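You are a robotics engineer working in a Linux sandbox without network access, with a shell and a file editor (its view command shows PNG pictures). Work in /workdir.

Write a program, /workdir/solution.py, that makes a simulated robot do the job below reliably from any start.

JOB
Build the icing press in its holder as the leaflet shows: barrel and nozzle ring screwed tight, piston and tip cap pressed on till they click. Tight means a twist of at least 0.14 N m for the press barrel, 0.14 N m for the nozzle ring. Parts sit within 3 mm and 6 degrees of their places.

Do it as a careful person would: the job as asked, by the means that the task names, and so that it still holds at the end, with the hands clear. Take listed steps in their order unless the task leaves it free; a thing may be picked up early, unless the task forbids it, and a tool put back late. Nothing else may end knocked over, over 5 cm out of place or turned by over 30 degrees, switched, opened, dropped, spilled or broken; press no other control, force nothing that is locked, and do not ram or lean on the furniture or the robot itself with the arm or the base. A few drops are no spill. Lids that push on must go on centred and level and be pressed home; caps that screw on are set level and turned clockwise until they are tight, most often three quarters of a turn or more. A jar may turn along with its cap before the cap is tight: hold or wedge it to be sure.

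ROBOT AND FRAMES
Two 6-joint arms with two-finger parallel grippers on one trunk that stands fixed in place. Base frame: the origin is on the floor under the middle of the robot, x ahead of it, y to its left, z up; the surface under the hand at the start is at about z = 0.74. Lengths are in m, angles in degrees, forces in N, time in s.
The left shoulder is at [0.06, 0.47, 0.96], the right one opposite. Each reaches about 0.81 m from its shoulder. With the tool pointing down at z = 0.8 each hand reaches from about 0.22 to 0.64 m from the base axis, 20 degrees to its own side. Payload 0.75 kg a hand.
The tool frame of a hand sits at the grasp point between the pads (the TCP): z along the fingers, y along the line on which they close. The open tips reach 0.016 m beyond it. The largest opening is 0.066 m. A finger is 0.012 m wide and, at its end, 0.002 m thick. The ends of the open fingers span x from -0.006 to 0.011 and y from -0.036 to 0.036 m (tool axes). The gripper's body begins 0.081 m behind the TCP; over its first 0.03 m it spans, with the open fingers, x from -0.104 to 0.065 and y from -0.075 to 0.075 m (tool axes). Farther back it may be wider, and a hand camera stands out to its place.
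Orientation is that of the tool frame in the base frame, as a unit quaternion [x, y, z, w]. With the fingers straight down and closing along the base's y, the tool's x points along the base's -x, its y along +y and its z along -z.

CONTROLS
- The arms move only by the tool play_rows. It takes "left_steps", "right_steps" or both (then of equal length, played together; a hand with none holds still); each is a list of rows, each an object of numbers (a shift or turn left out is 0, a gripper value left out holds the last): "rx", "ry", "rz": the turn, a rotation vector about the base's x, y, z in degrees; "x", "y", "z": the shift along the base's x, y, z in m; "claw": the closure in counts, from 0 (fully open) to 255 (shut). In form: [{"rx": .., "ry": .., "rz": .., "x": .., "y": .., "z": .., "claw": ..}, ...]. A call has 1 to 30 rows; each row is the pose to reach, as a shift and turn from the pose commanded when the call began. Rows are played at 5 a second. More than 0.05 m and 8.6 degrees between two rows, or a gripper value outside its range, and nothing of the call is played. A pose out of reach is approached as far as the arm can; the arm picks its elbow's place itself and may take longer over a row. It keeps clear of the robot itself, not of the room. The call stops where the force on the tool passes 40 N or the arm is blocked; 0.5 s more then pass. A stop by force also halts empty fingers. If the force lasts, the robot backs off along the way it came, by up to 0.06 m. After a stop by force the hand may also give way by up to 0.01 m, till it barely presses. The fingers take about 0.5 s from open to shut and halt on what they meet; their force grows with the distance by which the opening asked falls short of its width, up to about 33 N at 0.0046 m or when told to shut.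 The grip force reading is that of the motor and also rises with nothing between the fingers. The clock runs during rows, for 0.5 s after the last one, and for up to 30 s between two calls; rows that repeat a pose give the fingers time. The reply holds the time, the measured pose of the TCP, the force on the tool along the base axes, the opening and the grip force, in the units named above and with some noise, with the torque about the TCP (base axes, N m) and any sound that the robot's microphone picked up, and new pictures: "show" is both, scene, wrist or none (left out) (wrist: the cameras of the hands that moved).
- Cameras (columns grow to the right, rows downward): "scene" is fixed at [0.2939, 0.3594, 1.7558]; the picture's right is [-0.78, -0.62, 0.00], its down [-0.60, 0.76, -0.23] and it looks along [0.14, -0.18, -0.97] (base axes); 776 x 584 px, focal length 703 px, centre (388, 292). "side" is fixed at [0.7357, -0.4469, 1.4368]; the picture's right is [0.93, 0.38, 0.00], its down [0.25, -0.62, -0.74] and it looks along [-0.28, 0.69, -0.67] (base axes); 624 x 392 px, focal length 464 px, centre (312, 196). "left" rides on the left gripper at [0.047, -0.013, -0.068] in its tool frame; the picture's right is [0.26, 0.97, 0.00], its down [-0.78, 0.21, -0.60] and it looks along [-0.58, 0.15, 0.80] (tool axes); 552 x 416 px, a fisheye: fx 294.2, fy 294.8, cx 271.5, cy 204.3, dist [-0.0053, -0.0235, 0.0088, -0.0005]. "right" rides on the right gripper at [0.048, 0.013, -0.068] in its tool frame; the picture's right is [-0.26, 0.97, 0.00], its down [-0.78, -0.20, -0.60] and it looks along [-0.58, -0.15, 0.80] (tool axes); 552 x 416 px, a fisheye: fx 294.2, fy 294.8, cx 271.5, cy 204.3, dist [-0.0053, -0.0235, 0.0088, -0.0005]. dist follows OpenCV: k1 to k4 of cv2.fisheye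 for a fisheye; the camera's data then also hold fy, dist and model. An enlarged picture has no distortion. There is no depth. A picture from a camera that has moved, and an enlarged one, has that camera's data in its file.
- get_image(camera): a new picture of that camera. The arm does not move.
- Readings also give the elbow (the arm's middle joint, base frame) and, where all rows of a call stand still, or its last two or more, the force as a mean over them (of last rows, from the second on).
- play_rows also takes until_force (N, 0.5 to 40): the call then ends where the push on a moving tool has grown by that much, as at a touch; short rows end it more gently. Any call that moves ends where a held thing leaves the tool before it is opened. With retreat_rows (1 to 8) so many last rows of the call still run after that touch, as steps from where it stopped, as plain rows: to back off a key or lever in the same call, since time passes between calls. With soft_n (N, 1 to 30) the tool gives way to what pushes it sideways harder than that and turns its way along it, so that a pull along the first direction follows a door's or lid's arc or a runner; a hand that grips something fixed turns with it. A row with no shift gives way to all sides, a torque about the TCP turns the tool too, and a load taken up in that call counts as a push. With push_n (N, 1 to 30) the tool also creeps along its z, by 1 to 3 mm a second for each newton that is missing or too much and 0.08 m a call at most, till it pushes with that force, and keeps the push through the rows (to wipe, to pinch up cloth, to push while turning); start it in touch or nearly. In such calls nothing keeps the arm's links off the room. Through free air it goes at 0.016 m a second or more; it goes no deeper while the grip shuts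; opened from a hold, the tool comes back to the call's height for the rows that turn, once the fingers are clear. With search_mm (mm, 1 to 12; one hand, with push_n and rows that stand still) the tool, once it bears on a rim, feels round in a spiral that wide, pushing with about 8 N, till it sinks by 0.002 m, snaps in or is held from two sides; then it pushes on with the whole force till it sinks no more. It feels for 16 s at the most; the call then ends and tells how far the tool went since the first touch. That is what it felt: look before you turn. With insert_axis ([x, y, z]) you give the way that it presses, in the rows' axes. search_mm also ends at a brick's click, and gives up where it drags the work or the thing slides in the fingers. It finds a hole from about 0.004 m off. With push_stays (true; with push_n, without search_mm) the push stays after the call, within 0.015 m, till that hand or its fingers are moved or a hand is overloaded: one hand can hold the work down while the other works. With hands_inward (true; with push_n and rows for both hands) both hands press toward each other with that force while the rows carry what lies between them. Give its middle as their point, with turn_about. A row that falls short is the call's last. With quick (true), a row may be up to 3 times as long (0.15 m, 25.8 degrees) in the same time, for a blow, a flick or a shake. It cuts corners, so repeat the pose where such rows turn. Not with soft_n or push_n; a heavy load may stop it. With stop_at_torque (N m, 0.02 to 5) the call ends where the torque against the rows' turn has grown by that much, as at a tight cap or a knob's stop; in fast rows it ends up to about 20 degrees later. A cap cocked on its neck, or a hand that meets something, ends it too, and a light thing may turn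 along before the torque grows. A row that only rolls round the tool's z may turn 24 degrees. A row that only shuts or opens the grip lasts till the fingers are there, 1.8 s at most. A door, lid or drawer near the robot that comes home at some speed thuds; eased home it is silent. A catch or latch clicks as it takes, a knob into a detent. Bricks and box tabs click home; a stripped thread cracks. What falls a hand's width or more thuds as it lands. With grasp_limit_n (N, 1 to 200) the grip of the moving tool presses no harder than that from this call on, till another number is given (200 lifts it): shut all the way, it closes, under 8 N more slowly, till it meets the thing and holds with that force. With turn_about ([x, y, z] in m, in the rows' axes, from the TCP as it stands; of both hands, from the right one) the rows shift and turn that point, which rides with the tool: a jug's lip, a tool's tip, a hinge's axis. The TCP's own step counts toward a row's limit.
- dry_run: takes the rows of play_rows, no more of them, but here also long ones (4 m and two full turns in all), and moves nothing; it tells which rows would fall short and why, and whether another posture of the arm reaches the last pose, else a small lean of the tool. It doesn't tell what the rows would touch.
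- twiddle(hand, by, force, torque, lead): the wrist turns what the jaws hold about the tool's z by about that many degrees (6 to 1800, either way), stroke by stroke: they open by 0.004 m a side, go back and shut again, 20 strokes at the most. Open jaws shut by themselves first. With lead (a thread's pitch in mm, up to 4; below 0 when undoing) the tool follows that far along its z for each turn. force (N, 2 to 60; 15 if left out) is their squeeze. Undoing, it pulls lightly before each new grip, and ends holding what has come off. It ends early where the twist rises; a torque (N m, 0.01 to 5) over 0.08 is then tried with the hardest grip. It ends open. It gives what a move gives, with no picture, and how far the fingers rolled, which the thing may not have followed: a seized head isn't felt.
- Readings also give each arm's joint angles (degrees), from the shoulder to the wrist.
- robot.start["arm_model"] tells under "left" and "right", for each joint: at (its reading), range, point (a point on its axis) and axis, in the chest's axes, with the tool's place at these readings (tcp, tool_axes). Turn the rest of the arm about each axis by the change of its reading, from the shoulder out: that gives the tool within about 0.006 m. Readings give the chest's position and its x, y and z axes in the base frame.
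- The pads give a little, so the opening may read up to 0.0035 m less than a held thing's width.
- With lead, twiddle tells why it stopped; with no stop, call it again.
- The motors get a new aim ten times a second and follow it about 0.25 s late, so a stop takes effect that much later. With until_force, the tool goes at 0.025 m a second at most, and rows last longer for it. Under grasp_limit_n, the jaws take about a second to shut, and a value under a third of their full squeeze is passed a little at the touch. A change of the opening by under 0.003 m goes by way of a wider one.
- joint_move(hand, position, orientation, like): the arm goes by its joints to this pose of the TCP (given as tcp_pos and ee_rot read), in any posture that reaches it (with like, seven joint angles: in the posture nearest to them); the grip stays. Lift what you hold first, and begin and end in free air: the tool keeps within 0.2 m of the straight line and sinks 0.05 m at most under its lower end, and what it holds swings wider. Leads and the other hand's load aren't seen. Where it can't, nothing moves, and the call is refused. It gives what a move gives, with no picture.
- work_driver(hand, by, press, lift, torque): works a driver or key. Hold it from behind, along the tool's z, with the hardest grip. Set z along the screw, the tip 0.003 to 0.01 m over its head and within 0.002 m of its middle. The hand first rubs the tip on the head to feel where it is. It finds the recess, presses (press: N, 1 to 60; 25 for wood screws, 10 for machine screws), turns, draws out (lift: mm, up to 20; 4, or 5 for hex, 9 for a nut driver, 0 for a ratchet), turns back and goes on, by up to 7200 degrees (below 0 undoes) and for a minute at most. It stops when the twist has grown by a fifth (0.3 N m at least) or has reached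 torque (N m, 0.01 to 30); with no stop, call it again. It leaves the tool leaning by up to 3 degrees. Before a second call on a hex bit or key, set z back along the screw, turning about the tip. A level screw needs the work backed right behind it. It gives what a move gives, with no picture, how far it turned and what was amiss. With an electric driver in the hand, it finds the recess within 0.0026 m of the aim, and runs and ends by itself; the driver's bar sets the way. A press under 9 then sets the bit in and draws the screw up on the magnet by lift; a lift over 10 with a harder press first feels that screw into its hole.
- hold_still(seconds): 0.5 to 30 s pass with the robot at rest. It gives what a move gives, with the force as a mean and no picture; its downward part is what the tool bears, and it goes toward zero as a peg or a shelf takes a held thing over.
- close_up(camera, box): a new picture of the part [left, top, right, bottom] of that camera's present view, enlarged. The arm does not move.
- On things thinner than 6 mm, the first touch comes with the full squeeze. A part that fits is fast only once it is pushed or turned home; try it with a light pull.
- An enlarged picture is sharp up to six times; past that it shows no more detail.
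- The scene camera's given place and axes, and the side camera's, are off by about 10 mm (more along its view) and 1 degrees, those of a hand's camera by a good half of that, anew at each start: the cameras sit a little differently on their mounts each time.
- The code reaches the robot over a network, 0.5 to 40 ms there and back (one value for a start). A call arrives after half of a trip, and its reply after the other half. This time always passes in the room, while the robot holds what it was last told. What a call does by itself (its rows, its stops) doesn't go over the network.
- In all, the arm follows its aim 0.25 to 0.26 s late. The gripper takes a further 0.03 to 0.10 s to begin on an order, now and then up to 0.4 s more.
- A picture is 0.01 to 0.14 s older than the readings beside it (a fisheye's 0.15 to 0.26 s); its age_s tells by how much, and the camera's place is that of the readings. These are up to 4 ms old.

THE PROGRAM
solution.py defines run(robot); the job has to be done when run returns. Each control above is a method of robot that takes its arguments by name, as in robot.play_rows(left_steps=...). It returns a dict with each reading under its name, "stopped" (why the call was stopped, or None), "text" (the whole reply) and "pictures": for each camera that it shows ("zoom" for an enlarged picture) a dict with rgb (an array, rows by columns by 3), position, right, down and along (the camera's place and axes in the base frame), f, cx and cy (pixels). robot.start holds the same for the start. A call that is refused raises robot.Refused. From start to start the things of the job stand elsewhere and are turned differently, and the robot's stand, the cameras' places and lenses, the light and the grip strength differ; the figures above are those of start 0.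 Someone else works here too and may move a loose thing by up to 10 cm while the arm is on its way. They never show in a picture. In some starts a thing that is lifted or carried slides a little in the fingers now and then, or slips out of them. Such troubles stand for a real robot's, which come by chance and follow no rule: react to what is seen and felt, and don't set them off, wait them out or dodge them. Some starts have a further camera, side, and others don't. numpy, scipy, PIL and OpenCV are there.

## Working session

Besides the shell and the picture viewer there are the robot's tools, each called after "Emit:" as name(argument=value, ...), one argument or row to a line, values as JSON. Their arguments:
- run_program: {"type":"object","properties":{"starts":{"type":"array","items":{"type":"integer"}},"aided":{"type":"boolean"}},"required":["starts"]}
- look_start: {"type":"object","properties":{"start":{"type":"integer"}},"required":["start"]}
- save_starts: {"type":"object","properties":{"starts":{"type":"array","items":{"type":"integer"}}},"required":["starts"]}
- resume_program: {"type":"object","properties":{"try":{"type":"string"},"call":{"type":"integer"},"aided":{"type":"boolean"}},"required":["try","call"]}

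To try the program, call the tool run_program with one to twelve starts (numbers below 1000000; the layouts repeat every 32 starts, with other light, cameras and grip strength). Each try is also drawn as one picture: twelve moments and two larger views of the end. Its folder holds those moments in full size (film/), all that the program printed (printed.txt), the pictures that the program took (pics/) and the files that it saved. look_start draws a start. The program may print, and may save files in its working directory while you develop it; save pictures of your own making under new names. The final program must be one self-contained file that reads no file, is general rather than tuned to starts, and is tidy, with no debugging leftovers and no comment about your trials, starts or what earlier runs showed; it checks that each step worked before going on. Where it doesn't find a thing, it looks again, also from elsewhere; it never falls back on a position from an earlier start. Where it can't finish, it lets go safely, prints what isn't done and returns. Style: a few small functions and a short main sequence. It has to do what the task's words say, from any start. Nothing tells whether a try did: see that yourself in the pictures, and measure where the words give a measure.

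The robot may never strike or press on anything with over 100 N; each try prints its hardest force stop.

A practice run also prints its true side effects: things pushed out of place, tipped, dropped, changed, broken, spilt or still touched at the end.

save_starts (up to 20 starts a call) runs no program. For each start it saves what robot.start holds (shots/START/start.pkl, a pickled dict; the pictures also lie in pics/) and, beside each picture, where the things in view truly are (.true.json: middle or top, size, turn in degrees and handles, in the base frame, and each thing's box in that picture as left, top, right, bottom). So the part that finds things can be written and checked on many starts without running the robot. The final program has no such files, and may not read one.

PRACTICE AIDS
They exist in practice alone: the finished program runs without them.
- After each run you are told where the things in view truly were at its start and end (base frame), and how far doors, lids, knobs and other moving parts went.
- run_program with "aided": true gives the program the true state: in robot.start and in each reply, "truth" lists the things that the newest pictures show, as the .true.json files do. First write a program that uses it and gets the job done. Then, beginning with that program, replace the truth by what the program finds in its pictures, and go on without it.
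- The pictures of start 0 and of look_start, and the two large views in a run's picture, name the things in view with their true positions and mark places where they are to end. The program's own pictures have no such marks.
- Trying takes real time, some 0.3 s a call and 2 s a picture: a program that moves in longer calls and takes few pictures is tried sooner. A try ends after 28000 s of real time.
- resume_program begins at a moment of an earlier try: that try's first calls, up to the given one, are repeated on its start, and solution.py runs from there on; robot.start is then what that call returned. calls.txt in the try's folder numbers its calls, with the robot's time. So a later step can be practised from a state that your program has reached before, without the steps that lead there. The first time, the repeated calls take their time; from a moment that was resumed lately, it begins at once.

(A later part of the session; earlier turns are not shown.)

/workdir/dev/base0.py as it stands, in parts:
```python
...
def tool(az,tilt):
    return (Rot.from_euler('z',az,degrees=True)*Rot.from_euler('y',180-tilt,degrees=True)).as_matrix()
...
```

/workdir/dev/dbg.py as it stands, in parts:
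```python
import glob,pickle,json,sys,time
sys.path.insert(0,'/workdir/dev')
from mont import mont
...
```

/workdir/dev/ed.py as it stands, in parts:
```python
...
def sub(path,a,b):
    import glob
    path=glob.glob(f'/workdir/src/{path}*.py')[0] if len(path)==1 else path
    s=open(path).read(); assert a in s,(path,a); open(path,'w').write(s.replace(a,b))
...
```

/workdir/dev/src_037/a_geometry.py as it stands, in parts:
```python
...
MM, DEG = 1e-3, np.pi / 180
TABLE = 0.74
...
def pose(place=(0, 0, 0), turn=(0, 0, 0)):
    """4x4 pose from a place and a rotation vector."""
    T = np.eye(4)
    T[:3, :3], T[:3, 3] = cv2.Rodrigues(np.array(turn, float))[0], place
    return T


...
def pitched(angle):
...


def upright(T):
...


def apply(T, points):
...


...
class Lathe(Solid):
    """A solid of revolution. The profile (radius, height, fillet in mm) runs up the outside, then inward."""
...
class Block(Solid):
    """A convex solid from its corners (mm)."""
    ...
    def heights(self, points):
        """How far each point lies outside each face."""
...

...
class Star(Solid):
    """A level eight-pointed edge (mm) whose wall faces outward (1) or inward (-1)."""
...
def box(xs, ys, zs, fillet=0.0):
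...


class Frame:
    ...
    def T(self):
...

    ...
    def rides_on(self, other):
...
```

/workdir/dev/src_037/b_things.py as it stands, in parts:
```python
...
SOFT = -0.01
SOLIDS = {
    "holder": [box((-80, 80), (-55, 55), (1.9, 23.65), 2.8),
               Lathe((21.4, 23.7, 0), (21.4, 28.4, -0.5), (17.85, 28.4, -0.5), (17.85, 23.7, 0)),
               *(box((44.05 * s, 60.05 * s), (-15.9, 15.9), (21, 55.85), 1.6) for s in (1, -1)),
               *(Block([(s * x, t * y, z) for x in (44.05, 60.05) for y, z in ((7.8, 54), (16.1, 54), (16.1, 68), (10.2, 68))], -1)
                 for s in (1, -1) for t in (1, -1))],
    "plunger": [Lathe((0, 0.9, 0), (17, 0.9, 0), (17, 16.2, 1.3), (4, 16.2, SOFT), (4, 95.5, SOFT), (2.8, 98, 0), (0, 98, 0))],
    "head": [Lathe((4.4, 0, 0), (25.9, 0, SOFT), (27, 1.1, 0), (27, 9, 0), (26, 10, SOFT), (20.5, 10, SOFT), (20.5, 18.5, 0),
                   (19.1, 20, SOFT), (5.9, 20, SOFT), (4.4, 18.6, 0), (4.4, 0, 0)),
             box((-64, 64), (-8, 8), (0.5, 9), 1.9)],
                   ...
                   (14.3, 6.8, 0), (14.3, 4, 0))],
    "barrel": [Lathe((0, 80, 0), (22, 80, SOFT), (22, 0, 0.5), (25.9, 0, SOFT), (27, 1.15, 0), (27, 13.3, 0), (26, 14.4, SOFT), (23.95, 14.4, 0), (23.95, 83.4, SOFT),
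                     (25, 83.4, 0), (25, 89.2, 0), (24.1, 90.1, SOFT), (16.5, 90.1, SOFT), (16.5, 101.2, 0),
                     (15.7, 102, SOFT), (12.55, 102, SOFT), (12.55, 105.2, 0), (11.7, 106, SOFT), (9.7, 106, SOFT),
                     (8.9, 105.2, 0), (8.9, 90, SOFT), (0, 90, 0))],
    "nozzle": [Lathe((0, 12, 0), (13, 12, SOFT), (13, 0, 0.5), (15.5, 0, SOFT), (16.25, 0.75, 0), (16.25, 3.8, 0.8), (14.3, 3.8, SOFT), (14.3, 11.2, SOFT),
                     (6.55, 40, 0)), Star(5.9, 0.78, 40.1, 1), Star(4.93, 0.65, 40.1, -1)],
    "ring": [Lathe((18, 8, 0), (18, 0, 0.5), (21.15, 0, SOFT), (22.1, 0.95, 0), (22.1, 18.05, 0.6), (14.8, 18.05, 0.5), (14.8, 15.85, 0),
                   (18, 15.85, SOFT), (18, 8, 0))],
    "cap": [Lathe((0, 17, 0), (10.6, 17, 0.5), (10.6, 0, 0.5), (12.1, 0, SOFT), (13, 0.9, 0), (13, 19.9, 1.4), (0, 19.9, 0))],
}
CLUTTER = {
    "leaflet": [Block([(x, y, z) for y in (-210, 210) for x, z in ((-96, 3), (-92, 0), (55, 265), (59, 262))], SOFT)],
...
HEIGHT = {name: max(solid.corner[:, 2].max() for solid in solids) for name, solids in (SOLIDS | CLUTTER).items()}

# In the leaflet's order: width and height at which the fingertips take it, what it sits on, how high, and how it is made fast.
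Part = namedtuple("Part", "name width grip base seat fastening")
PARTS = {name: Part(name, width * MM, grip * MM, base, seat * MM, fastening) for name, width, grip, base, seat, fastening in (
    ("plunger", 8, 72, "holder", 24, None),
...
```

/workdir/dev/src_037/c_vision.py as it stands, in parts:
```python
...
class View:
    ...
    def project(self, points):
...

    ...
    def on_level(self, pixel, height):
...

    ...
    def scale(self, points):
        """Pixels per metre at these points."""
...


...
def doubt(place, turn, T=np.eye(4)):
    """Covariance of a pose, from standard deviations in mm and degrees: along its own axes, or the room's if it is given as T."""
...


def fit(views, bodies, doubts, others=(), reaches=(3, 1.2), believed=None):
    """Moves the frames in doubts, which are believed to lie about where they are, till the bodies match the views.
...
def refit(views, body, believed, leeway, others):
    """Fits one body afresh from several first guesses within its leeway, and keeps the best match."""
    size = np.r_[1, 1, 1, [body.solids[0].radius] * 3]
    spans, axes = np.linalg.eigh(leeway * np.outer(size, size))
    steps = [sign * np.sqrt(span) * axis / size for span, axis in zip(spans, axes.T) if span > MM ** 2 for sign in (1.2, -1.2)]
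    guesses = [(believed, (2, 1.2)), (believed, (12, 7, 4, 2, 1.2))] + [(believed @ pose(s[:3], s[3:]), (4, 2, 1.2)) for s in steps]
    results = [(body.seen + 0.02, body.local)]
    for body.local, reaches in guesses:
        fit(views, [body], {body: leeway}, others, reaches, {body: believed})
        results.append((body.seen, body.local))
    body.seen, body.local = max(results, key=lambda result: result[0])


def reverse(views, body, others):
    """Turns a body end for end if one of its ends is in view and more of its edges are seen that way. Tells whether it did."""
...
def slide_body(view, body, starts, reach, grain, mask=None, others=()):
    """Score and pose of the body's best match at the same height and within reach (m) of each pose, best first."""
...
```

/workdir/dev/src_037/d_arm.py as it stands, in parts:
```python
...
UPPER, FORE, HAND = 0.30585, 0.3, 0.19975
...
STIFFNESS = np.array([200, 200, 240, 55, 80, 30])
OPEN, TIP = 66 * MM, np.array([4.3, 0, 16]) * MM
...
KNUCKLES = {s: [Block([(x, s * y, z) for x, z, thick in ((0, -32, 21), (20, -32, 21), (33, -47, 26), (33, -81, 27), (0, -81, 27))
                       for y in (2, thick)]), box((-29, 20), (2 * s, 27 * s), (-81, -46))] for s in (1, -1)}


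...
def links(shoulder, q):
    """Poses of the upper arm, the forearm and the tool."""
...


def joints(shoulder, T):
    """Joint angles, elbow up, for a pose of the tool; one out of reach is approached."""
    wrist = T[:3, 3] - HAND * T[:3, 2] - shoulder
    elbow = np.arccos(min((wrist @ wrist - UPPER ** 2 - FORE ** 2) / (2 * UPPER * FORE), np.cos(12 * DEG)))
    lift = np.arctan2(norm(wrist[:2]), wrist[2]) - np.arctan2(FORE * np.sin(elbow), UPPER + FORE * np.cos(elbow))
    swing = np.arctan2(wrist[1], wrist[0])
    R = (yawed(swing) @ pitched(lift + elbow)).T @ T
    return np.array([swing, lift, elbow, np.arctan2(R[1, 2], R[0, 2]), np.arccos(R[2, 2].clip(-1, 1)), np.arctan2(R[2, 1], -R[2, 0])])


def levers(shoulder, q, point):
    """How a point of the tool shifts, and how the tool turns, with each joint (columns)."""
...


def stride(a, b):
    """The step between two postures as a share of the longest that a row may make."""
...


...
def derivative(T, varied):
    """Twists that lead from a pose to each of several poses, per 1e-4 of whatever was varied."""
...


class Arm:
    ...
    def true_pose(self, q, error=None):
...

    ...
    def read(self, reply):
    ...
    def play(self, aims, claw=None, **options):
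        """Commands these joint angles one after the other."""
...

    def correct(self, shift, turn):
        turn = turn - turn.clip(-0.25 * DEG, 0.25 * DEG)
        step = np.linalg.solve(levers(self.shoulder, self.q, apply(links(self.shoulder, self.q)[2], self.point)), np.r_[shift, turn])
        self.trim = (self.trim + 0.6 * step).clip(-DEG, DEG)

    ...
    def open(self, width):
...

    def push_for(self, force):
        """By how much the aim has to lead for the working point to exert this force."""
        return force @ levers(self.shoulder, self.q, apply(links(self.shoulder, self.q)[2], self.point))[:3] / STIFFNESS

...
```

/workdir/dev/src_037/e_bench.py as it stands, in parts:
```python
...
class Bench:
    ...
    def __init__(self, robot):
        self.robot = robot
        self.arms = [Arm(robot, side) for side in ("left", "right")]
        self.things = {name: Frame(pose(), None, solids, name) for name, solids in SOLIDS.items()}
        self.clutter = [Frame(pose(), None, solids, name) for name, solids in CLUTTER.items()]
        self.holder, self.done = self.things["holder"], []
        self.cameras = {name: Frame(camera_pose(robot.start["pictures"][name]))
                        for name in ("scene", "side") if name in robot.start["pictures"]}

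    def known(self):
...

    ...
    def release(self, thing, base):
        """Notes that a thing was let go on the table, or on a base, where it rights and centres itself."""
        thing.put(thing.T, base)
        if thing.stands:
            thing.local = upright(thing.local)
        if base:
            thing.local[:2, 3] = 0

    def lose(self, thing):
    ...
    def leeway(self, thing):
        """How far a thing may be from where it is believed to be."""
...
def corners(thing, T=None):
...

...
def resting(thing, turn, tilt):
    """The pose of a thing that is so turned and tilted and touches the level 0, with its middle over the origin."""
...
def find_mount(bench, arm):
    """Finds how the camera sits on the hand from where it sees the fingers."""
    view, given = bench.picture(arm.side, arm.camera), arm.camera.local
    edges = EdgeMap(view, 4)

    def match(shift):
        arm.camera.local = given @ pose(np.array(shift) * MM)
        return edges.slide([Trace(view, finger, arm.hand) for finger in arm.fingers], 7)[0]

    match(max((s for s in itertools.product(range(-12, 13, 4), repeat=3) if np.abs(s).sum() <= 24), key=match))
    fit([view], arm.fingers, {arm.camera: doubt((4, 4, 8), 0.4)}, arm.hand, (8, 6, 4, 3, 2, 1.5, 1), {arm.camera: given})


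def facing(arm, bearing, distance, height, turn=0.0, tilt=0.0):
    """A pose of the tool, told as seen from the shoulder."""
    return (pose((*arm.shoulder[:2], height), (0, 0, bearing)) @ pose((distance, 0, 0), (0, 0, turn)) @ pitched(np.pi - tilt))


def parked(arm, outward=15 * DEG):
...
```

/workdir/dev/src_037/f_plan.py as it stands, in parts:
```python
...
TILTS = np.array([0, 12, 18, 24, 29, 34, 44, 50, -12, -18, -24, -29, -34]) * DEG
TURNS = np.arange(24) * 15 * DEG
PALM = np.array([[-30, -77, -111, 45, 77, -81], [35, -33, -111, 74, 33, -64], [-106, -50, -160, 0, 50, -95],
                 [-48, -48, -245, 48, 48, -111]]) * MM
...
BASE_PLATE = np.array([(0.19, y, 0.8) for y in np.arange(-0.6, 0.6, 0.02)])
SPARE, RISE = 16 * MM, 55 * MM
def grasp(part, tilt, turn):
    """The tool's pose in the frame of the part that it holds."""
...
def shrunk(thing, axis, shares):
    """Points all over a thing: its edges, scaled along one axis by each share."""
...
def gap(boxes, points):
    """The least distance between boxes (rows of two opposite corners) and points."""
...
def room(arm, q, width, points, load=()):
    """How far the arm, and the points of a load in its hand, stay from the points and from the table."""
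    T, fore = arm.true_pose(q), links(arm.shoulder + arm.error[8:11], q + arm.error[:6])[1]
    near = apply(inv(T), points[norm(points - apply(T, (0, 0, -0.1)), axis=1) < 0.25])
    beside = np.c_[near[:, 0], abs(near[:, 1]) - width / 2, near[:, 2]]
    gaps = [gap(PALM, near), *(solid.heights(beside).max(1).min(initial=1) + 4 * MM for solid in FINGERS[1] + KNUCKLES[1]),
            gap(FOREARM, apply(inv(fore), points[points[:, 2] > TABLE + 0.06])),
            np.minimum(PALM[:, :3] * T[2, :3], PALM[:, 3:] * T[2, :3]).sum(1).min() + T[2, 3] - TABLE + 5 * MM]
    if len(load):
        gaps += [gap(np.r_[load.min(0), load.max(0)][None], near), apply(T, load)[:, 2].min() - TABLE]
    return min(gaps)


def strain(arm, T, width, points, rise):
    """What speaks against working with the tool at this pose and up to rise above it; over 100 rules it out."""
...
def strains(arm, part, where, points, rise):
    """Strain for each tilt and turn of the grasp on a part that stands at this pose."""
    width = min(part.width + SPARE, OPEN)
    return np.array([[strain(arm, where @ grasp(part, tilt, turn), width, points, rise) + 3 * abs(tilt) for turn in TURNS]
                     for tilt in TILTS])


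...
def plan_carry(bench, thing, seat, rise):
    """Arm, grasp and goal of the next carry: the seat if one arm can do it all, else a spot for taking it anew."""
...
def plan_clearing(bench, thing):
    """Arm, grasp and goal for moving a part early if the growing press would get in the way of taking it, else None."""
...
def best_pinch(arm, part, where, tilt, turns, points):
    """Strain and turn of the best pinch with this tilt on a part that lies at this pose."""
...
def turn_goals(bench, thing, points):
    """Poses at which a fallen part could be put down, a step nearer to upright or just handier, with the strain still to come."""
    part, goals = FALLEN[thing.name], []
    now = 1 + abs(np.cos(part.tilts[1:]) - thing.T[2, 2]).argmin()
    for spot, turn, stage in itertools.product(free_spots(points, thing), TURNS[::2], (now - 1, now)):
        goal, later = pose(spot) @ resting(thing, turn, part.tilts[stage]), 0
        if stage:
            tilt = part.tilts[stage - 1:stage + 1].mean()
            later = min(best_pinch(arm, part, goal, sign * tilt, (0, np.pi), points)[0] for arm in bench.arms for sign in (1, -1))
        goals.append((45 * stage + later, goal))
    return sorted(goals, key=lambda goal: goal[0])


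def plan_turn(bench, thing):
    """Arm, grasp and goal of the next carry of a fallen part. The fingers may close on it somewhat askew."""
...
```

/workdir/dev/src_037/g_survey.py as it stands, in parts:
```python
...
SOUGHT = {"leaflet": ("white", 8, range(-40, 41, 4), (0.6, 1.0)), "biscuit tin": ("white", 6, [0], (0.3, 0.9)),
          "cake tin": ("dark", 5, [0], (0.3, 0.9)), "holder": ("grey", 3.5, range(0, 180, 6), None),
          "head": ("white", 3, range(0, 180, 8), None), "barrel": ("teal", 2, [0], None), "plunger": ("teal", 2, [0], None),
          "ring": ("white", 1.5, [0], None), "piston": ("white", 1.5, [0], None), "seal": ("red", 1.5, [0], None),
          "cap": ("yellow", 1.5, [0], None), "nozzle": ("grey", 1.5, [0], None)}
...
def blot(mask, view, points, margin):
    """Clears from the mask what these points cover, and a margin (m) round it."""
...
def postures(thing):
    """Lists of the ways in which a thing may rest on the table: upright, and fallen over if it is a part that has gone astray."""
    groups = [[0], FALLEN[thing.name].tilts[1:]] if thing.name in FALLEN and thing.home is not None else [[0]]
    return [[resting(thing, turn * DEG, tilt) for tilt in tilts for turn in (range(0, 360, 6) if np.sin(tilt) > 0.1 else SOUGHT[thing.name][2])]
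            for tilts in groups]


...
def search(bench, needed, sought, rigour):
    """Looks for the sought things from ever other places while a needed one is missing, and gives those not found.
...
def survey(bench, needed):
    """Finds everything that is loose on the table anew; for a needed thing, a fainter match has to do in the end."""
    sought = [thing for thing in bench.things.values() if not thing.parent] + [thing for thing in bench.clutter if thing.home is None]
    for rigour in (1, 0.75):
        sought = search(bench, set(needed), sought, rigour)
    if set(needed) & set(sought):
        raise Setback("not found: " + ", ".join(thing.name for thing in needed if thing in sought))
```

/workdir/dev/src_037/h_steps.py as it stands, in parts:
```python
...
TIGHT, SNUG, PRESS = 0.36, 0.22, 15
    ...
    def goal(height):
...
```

```bash
cd /workdir; cat > dev/wrap1.py <<'EOF'
import glob
R={}
def r(key,text): R[key]=text.strip('\n')
r('b:10','''
               *(Block([(s * x, t * y, z) for x in (44.05, 60.05)
                        for y, z in ((7.8, 54), (16.1, 54), (16.1, 68), (10.2, 68))], -1)''')
r('b:12','''
    "plunger": [Lathe((0, 0.9, 0), (17, 0.9, 0), (17, 16.2, 1.3), (4, 16.2, SOFT), (4, 95.5, SOFT), (2.8, 98, 0),
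                      (0, 98, 0))],''')
r('b:13','''
    "head": [Lathe((4.4, 0, 0), (25.9, 0, SOFT), (27, 1.1, 0), (27, 9, 0), (26, 10, SOFT), (20.5, 10, SOFT),''')
r('b:14','''
                   (20.5, 18.5, 0), (19.1, 20, SOFT), (5.9, 20, SOFT), (4.4, 18.6, 0), (4.4, 0, 0)),''')
r('b:20','''
    "barrel": [Lathe((0, 80, 0), (22, 80, SOFT), (22, 0, 0.5), (25.9, 0, SOFT), (27, 1.15, 0), (27, 13.3, 0),
                     (26, 14.4, SOFT), (23.95, 14.4, 0), (23.95, 83.4, SOFT),''')
r('b:24','''
    "nozzle": [Lathe((0, 12, 0), (13, 12, SOFT), (13, 0, 0.5), (15.5, 0, SOFT), (16.25, 0.75, 0), (16.25, 3.8, 0.8),''')
r('b:25','''
                     (14.3, 3.8, SOFT), (14.3, 11.2, SOFT), (6.55, 40, 0)),
               Star(5.9, 0.78, 40.1, 1), Star(4.93, 0.65, 40.1, -1)],''')
r('b:26','''
    "ring": [Lathe((18, 8, 0), (18, 0, 0.5), (21.15, 0, SOFT), (22.1, 0.95, 0), (22.1, 18.05, 0.6),''')
r('b:27','''
                   (14.8, 18.05, 0.5), (14.8, 15.85, 0), (18, 15.85, SOFT), (18, 8, 0))],''')
r('b:28','''
    "cap": [Lathe((0, 17, 0), (10.6, 17, 0.5), (10.6, 0, 0.5), (12.1, 0, SOFT), (13, 0.9, 0), (13, 19.9, 1.4),
                  (0, 19.9, 0))],''')
r('b:37','''
# In the leaflet's order: width and height at which the fingertips take it, what it sits on, how high,
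# and how it is made fast.''')
r('b:39','''
PARTS = {name: Part(name, width * MM, grip * MM, base, seat * MM, how) for name, width, grip, base, seat, how in (''')
r('c:91','''
        vertex = (after - before) / (4 * peak - 2 * (before + after) + 1e-9)
        rank = np.sqrt(peak / (peak.max(1, keepdims=True) + 1e-9))
        self.offsets = step * (np.arange(-12, 13) + is_edge * vertex)''')
r('c:92','''
        self.clearness = is_edge * peak ** 2 / (peak ** 2 + 3 * grain ** 2) * rank''')
r('c:120','''
    """Covariance of a pose from standard deviations (mm, degrees) along its own axes, or the room's if T gives it."""''')
r('c:157','''
    steps = [sign * np.sqrt(span) * axis / size for span, axis in zip(spans, axes.T) if span > MM ** 2
             for sign in (1.2, -1.2)]''')
r('c:158','''
    guesses = [(believed, (2, 1.2)), (believed, (12, 7, 4, 2, 1.2))]
    guesses += [(believed @ pose(step[:3], step[3:]), (4, 2, 1.2)) for step in steps]''')
r('c:167','''
    """Turns a body end for end if one of its ends is in view and it matches better so. Tells whether it did."""''')
r('d:11','''
FINGER = ((-0.8, 16, (0, 1.05)), (9.4, 16, (0, 1.05)), (-23.15, -48, (6.07, 28.3)), (22.4, -48, (6.07, 28.3)))
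KNUCKLE = ((0, -32, 21), (20, -32, 21), (33, -47, 26), (33, -81, 27), (0, -81, 27))''')
r('d:12','''
FINGERS = {s: [Block([(x, s * y, z) for x, z, ys in FINGER for y in ys], SOFT)] for s in (1, -1)}''')
r('d:13','''
KNUCKLES = {s: [Block([(x, s * y, z) for x, z, thick in KNUCKLE for y in (2, thick)]),''')
r('d:14','''
                box((-29, 20), (2 * s, 27 * s), (-81, -46))] for s in (1, -1)}''')
r('d:35','''
    return np.array([swing, lift, elbow, np.arctan2(R[1, 2], R[0, 2]), np.arccos(R[2, 2].clip(-1, 1)),
                     np.arctan2(R[2, 1], -R[2, 0])])''')
r('d:112','''
        varied = [self.true_pose(self.q, self.error + 1e-4 * e) for e in np.eye(len(self.error))]
        return derivative(self.true_pose(self.q), varied)''')
r('d:151','''
                rows.append(dict(zip(("x", "y", "z", "rx", "ry", "rz"), step.tolist())))
            rows = rows if claw is None else [row | {"claw": claw} for row in rows]''')
r('d:164','''
        aims = [q for a, b in itertools.pairwise(aims) for q in np.linspace(a, b, 2 + int(stride(a, b)))[1:]]
        self.play(aims, claw, **options)''')
r('d:172','''
        step = np.linalg.solve(self.levers(), np.r_[shift, turn])''')
r('d:206','''
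        """One step in touch with the work: in line with the goal, a little lower, and pushing down with the force."""''')
r('e:92','''
        standing = [thing for thing in things if thing.parent is not arm.tool]
        doubts = {thing: self.leeway(thing) for thing in things}''')
r('e:101','''
        loose = {frame: doubts[frame] for frame in doubts if not frame.parent}
        fit([wide], standing, loose, things + arm.hand, (5, 3), believed)''')
r('e:160','''
    fit([view], arm.fingers, {arm.camera: doubt((4, 4, 8), 0.4)}, arm.hand, (8, 6, 4, 3, 2, 1.5, 1),
        {arm.camera: given})''')
r('e:165','''
    return (pose((*arm.shoulder[:2], height), (0, 0, bearing)) @ pose((distance, 0, 0), (0, 0, turn))
            @ pitched(np.pi - tilt))''')
r('f:21','''
    things = [shrunk(thing, 2, (1, 0.75, 0.5)) for thing in [*bench.known(), *also] if thing not in but]''')
r('f:22','''
    clutter = [shrunk(thing, 1, np.linspace(0.05, 1, 9)) for thing in bench.clutter if thing.home is not None]
    points = np.vstack([BASE_PLATE, *things, *clutter])''')
r('f:43','''
    gaps = [gap(PALM, near),
            *(solid.heights(beside).max(1).min(initial=1) + 4 * MM for solid in FINGERS[1] + KNUCKLES[1]),''')
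r('f:65','''
    return np.array([[strain(arm, where @ grasp(part, tilt, turn), width, points, rise) + 3 * abs(tilt)''')
r('f:66','''
                      for turn in TURNS] for tilt in TILTS])''')
r('f:71','''
    half_turned = np.roll(leaving, len(TURNS) // 2, 1)
    leaving = np.minimum(leaving, half_turned) if part.name == "head" else leaving.min(1, keepdims=True)''')
r('f:137','''
    turns = map(yawed, (0, np.pi) if thing.name == "head" else TURNS)
    return min(turns, key=lambda turn: strain(arm, goal @ turn @ hold, width, points, rise))''')
r('f:150','''
        lowest = apply(T, TIP)[2] - abs(T[2, :2]) @ (5 * MM, width / 2)
        if T[2, 2] < -0.3 and abs(T[2, 1]) < 0.55 and lowest > TABLE + MM:''')
r('f:156','''
    """Poses for putting a fallen part down, nearer to upright or just handier, with the strain still to come."""''')
r('f:163','''
            later = min(best_pinch(arm, part, goal, sign * tilt, (0, np.pi), points)[0]
                        for arm in bench.arms for sign in (1, -1))''')
r('f:195','''
                    cost = np.mean(costs[:count + 1] ** 2) ** 0.5 + 100 / count + 15 * abs(tilt)
                    plans.append((cost, arm, tilt, TURNS[first], TURNS[count]))''')
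r('f:227','''
    """This pose of the tool, drawn back and lifted over the parts if its camera would look past the target."""''')
r('g:5','''
# In the order of searching: tint, fineness of the outline (mm), the turns to try (degrees), and the stretch of x.''')
r('g:8','''
          "head": ("white", 3, range(0, 180, 8), None), "barrel": ("teal", 2, [0], None),''')
r('g:9','''
          "plunger": ("teal", 2, [0], None), "ring": ("white", 1.5, [0], None), "piston": ("white", 1.5, [0], None),''')
r('g:10','''
          "seal": ("red", 1.5, [0], None), "cap": ("yellow", 1.5, [0], None), "nozzle": ("grey", 1.5, [0], None)}''')
r('g:15','''
    xs, ys = (np.arange(low + step / 2, high, step) for low, high in (xs, ys))
    return np.array([(x, y, TABLE) for x in xs for y in ys])''')
r('g:37','''
    """Lists of the ways in which a thing may rest: upright, and fallen over if it is a part that has gone astray."""''')
r('g:39','''
    return [[resting(thing, turn * DEG, tilt) for tilt in tilts
             for turn in (range(0, 360, 6) if np.sin(tilt) > 0.1 else SOUGHT[thing.name][2])]''')
r('g:49','''
    """Where a thing was, then where its outline matches the picture best, if that place is free and has its tint."""''')
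r('g:56','''
        starts = [pose(place) @ way for place in places for way in ways]
        matches, found = slide_body(view, thing, starts, 0.7 * step, grain * MM, near), []''')
r('g:64','''
        reach = HEIGHT[thing.name] * view.scale(places).max()
        near, cover = free * (cv2.distanceTransform(1 - near, cv2.DIST_L2, 3) < reach), 0.15''')
r('g:68','''
    """Fits a thing to a closer picture of this place, in its other postures too if need be. Over 1: it is there."""''')
r('g:77','''
        levelled = pose(view.on_level(view.project(thing.place), guess[2, 3]) - thing.place) @ thing.T
        return thing.seen, thing.in_sight, levelled''')
r('g:84','''
    thing.seen, thing.in_sight, T = max(results, key=lambda one: (one[0] - 0.4 + 0.15 * (one is favoured)) * one[1])''')
r('g:98','''
            chain = [arm.shoulder - [0, 0, 0.2], arm.shoulder, fore[:3, 3], apply(fore, (0, 0, FORE)), tool[:3, 3]]
            for limb in itertools.pairwise(chain):''')
r('g:113','''
            there = [corners(other) for other in [thing, *bench.known()] if other.rides_on(thing)]
            blot(free, view, np.vstack(there), 5 * MM)''')
r('g:123','''
    stances = (0, 0.22, 1.02, 0, 0), (-14, 0.16, 0.98, 40, 0), (14, 0.2, 0.97, -45, 15)
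    return [facing(arm, bearing + swing * DEG, np.clip(distance - short, 0.25, 0.5), height, turn * DEG, tilt * DEG)''')
r('g:124','''
            for swing, short, height, turn, tilt in stances]''')
r('g:130','''
    An arm that has not yet looked over the table does so too, to learn its errors before it goes near anything.''')
r('g:150','''
    sought = [thing for thing in bench.things.values() if not thing.parent]
    sought += [thing for thing in bench.clutter if thing.home is None]''')
r('h:19','''
    """Looks at a thing and at what it goes on, and a little round about if they are not just where they should be."""''')
r('h:30','''
    fallen = not thing.parent and (thing.fell or not thing.stands)''')
r('h:31','''
    if fallen and thing.name in ("head", "piston", "ring", "cap") and reverse(views, thing, bench.known() + arm.hand):''')
r('h:39','''
    """How far the fingertips have to rise from this pose to be over the thing and all that stands with it."""''')
r('h:85','''
    """Lets the held part down toward the tool's goal. If it catches above rest, it is wiggled under a growing push."""''')
r('h:88','''
    while (push < (force if height > rest or force > PRESS else 1) and height > -6 * MM and phase < 60
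           and not arm.clicked):''')
r('h:100','''
    """Lines the held thing up over its seat, just above where it enters, and lets it down, anew if it catches."""''')
r('h:147','''
        if thing.stands:
            arm, hold, place = plan_carry(bench, thing, upright(seat.T), max(entry + 25 * MM, RISE))
        else:
            arm, hold, place = plan_turn(bench, thing)''')
r('h:171','''
    """Turns the tool clockwise round an upright axis, bearing lightly on the work. Tells whether that is tight."""''')
r('h:217','''
    """Puts back what the hand still holds, and takes it clear. A part lost over the press may have fallen onto it."""''')
r('h:238','''
                    key=lambda one: strain(one[0], pose(thing.place) @ one[1], part.width + SPARE, points, RISE))''')
r('h:244','''
    """Finds loose things anew that were missed in passing, and moves later parts that the press would shut in."""''')
r('h:249','''
        waiting = not other.parent and other not in (thing, bench.holder) and other.stands
        if waiting and (plan := plan_clearing(bench, other)):''')
for f in sorted(glob.glob('/workdir/dev/src_037/*.py')):
    k=f.split('/')[-1]
    L=open(f).read().split('\n')
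    L=[R.pop(f'{k[0]}:{i+1}',l) for i,l in enumerate(L)]
    open('/workdir/src/'+k,'w').write('\n'.join(L))
assert not R,R
import sys; sys.path.insert(0,'/workdir/dev')
from ed import *
sub('d','''    def correct(self, shift, turn):''','''    def levers(self):
        return levers(self.shoulder, self.q, apply(links(self.shoulder, self.q)[2], self.point))

    def correct(self, shift, turn):''')
sub('d','''force @ levers(self.shoulder, self.q, apply(links(self.shoulder, self.q)[2], self.point))[:3] / STIFFNESS''','''force @ self.levers()[:3] / STIFFNESS''')
sub('g','''    """Finds everything that is loose on the table anew; for a needed thing, a fainter match has to do in the end."""''',
'''    """Finds all that is loose on the table anew. For a needed thing a faint match has to do, a few times at most."""''')
sub('g','''    for rigour in (1, 0.75):
        sought = search(bench, set(needed), sought, rigour)
''','''    sought = search(bench, set(needed), sought, 1)
    if set(needed) & set(sought) and bench.guesses < 3:
        bench.guesses += 1
        sought = search(bench, set(needed), sought, 0.75)
''')
sub('e','''self.holder, self.done = self.things["holder"], []''','''self.holder, self.done, self.guesses = self.things["holder"], [], 0''')
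EOF
python dev/wrap1.py; awk 'length>120{print FILENAME":"FNR": "$0}' src/*.py; diff -r -U1 dev/src_037 src | grep -v '^@@' | grep -E '^[ ]' | head -0; cat src/*.py > /tmp/s.py; python -c "
import sys; sys.path.insert(0,'/tmp'); import s
exec(''.join(open(f).read() for f in sorted(__import__('glob').glob('dev/src_037/*.py'))), o:={})
import numpy as np
for n in s.SOLIDS:
    for a,b in zip(s.SOLIDS[n],o['SOLIDS'][n],strict=True): assert np.array_equal(a.corner,b.corner)
for k in ('FINGERS','KNUCKLES'):
    for sg in (1,-1):
        for a,b in zip(getattr(s,k)[sg],o[k][sg],strict=True): assert np.array_equal(a.corner,b.corner) and np.array_equal(a.fillet,b.fillet)
assert s.SOUGHT==o['SOUGHT'] and list(s.SOUGHT)==list(o['SOUGHT']) and s.PARTS==o['PARTS']
print('ok')
"; grep -n -A8 '^def lookouts' src/g_survey.py; grep -n -A7 '^def postures' src/g_survey.py; grep -n -A7 '^def strains' src/f_plan.py; ls runs/037_start124; cat runs/037_start124/printed.txt | head -30
```

```text
ok
126:def lookouts(bench, arm):
127-    """A few poses from which the hand's camera overlooks the table."""
128-    way = np.mean([thing.place for thing in bench.known() for _ in thing.solids], 0) - arm.shoulder
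129-    bearing, distance = np.arctan2(way[1], way[0]), norm(way[:2])
130-    stances = (0, 0.22, 1.02, 0, 0), (-14, 0.16, 0.98, 40, 0), (14, 0.2, 0.97, -45, 15)
131-    return [facing(arm, bearing + swing * DEG, np.clip(distance - short, 0.25, 0.5), height, turn * DEG, tilt * DEG)
132-            for swing, short, height, turn, tilt in stances]
133-
134-
37:def postures(thing):
38-    """Lists of the ways in which a thing may rest: upright, and fallen over if it is a part that has gone astray."""
39-    groups = [[0], FALLEN[thing.name].tilts[1:]] if thing.name in FALLEN and thing.home is not None else [[0]]
40-    return [[resting(thing, turn * DEG, tilt) for tilt in tilts
41-             for turn in (range(0, 360, 6) if np.sin(tilt) > 0.1 else SOUGHT[thing.name][2])]
42-            for tilts in groups]
43-
44-
64:def strains(arm, part, where, points, rise):
65-    """Strain for each tilt and turn of the grasp on a part that stands at this pose."""
66-    width = min(part.width + SPARE, OPEN)
67-    return np.array([[strain(arm, where @ grasp(part, tilt, turn), width, points, rise) + 3 * abs(tilt)
68-                      for turn in TURNS] for tilt in TILTS])
69-
70-
71-def best_grasp(part, taking, leaving):
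calls.txt
ck
dbg
film
film.png
log.txt
pics
plays.txt
printed.txt
solution.py
dropped on purpose; trying again
plunger: fitted
head: fitted
the left arm stopped: stopped in row 13 (left hand): the held thing left the tool; the commanded pose is now the measured one; trying again
the piston is not where it should be; trying again
not found: piston; not done: piston, seal, barrel, nozzle, ring, cap, final check
```

```bash
cd /workdir; cat src/*.py > solution.py; python -m py_compile solution.py; cp solution.py dev/sol_038.py; wc -l solution.py
```

```text
1641 solution.py
```

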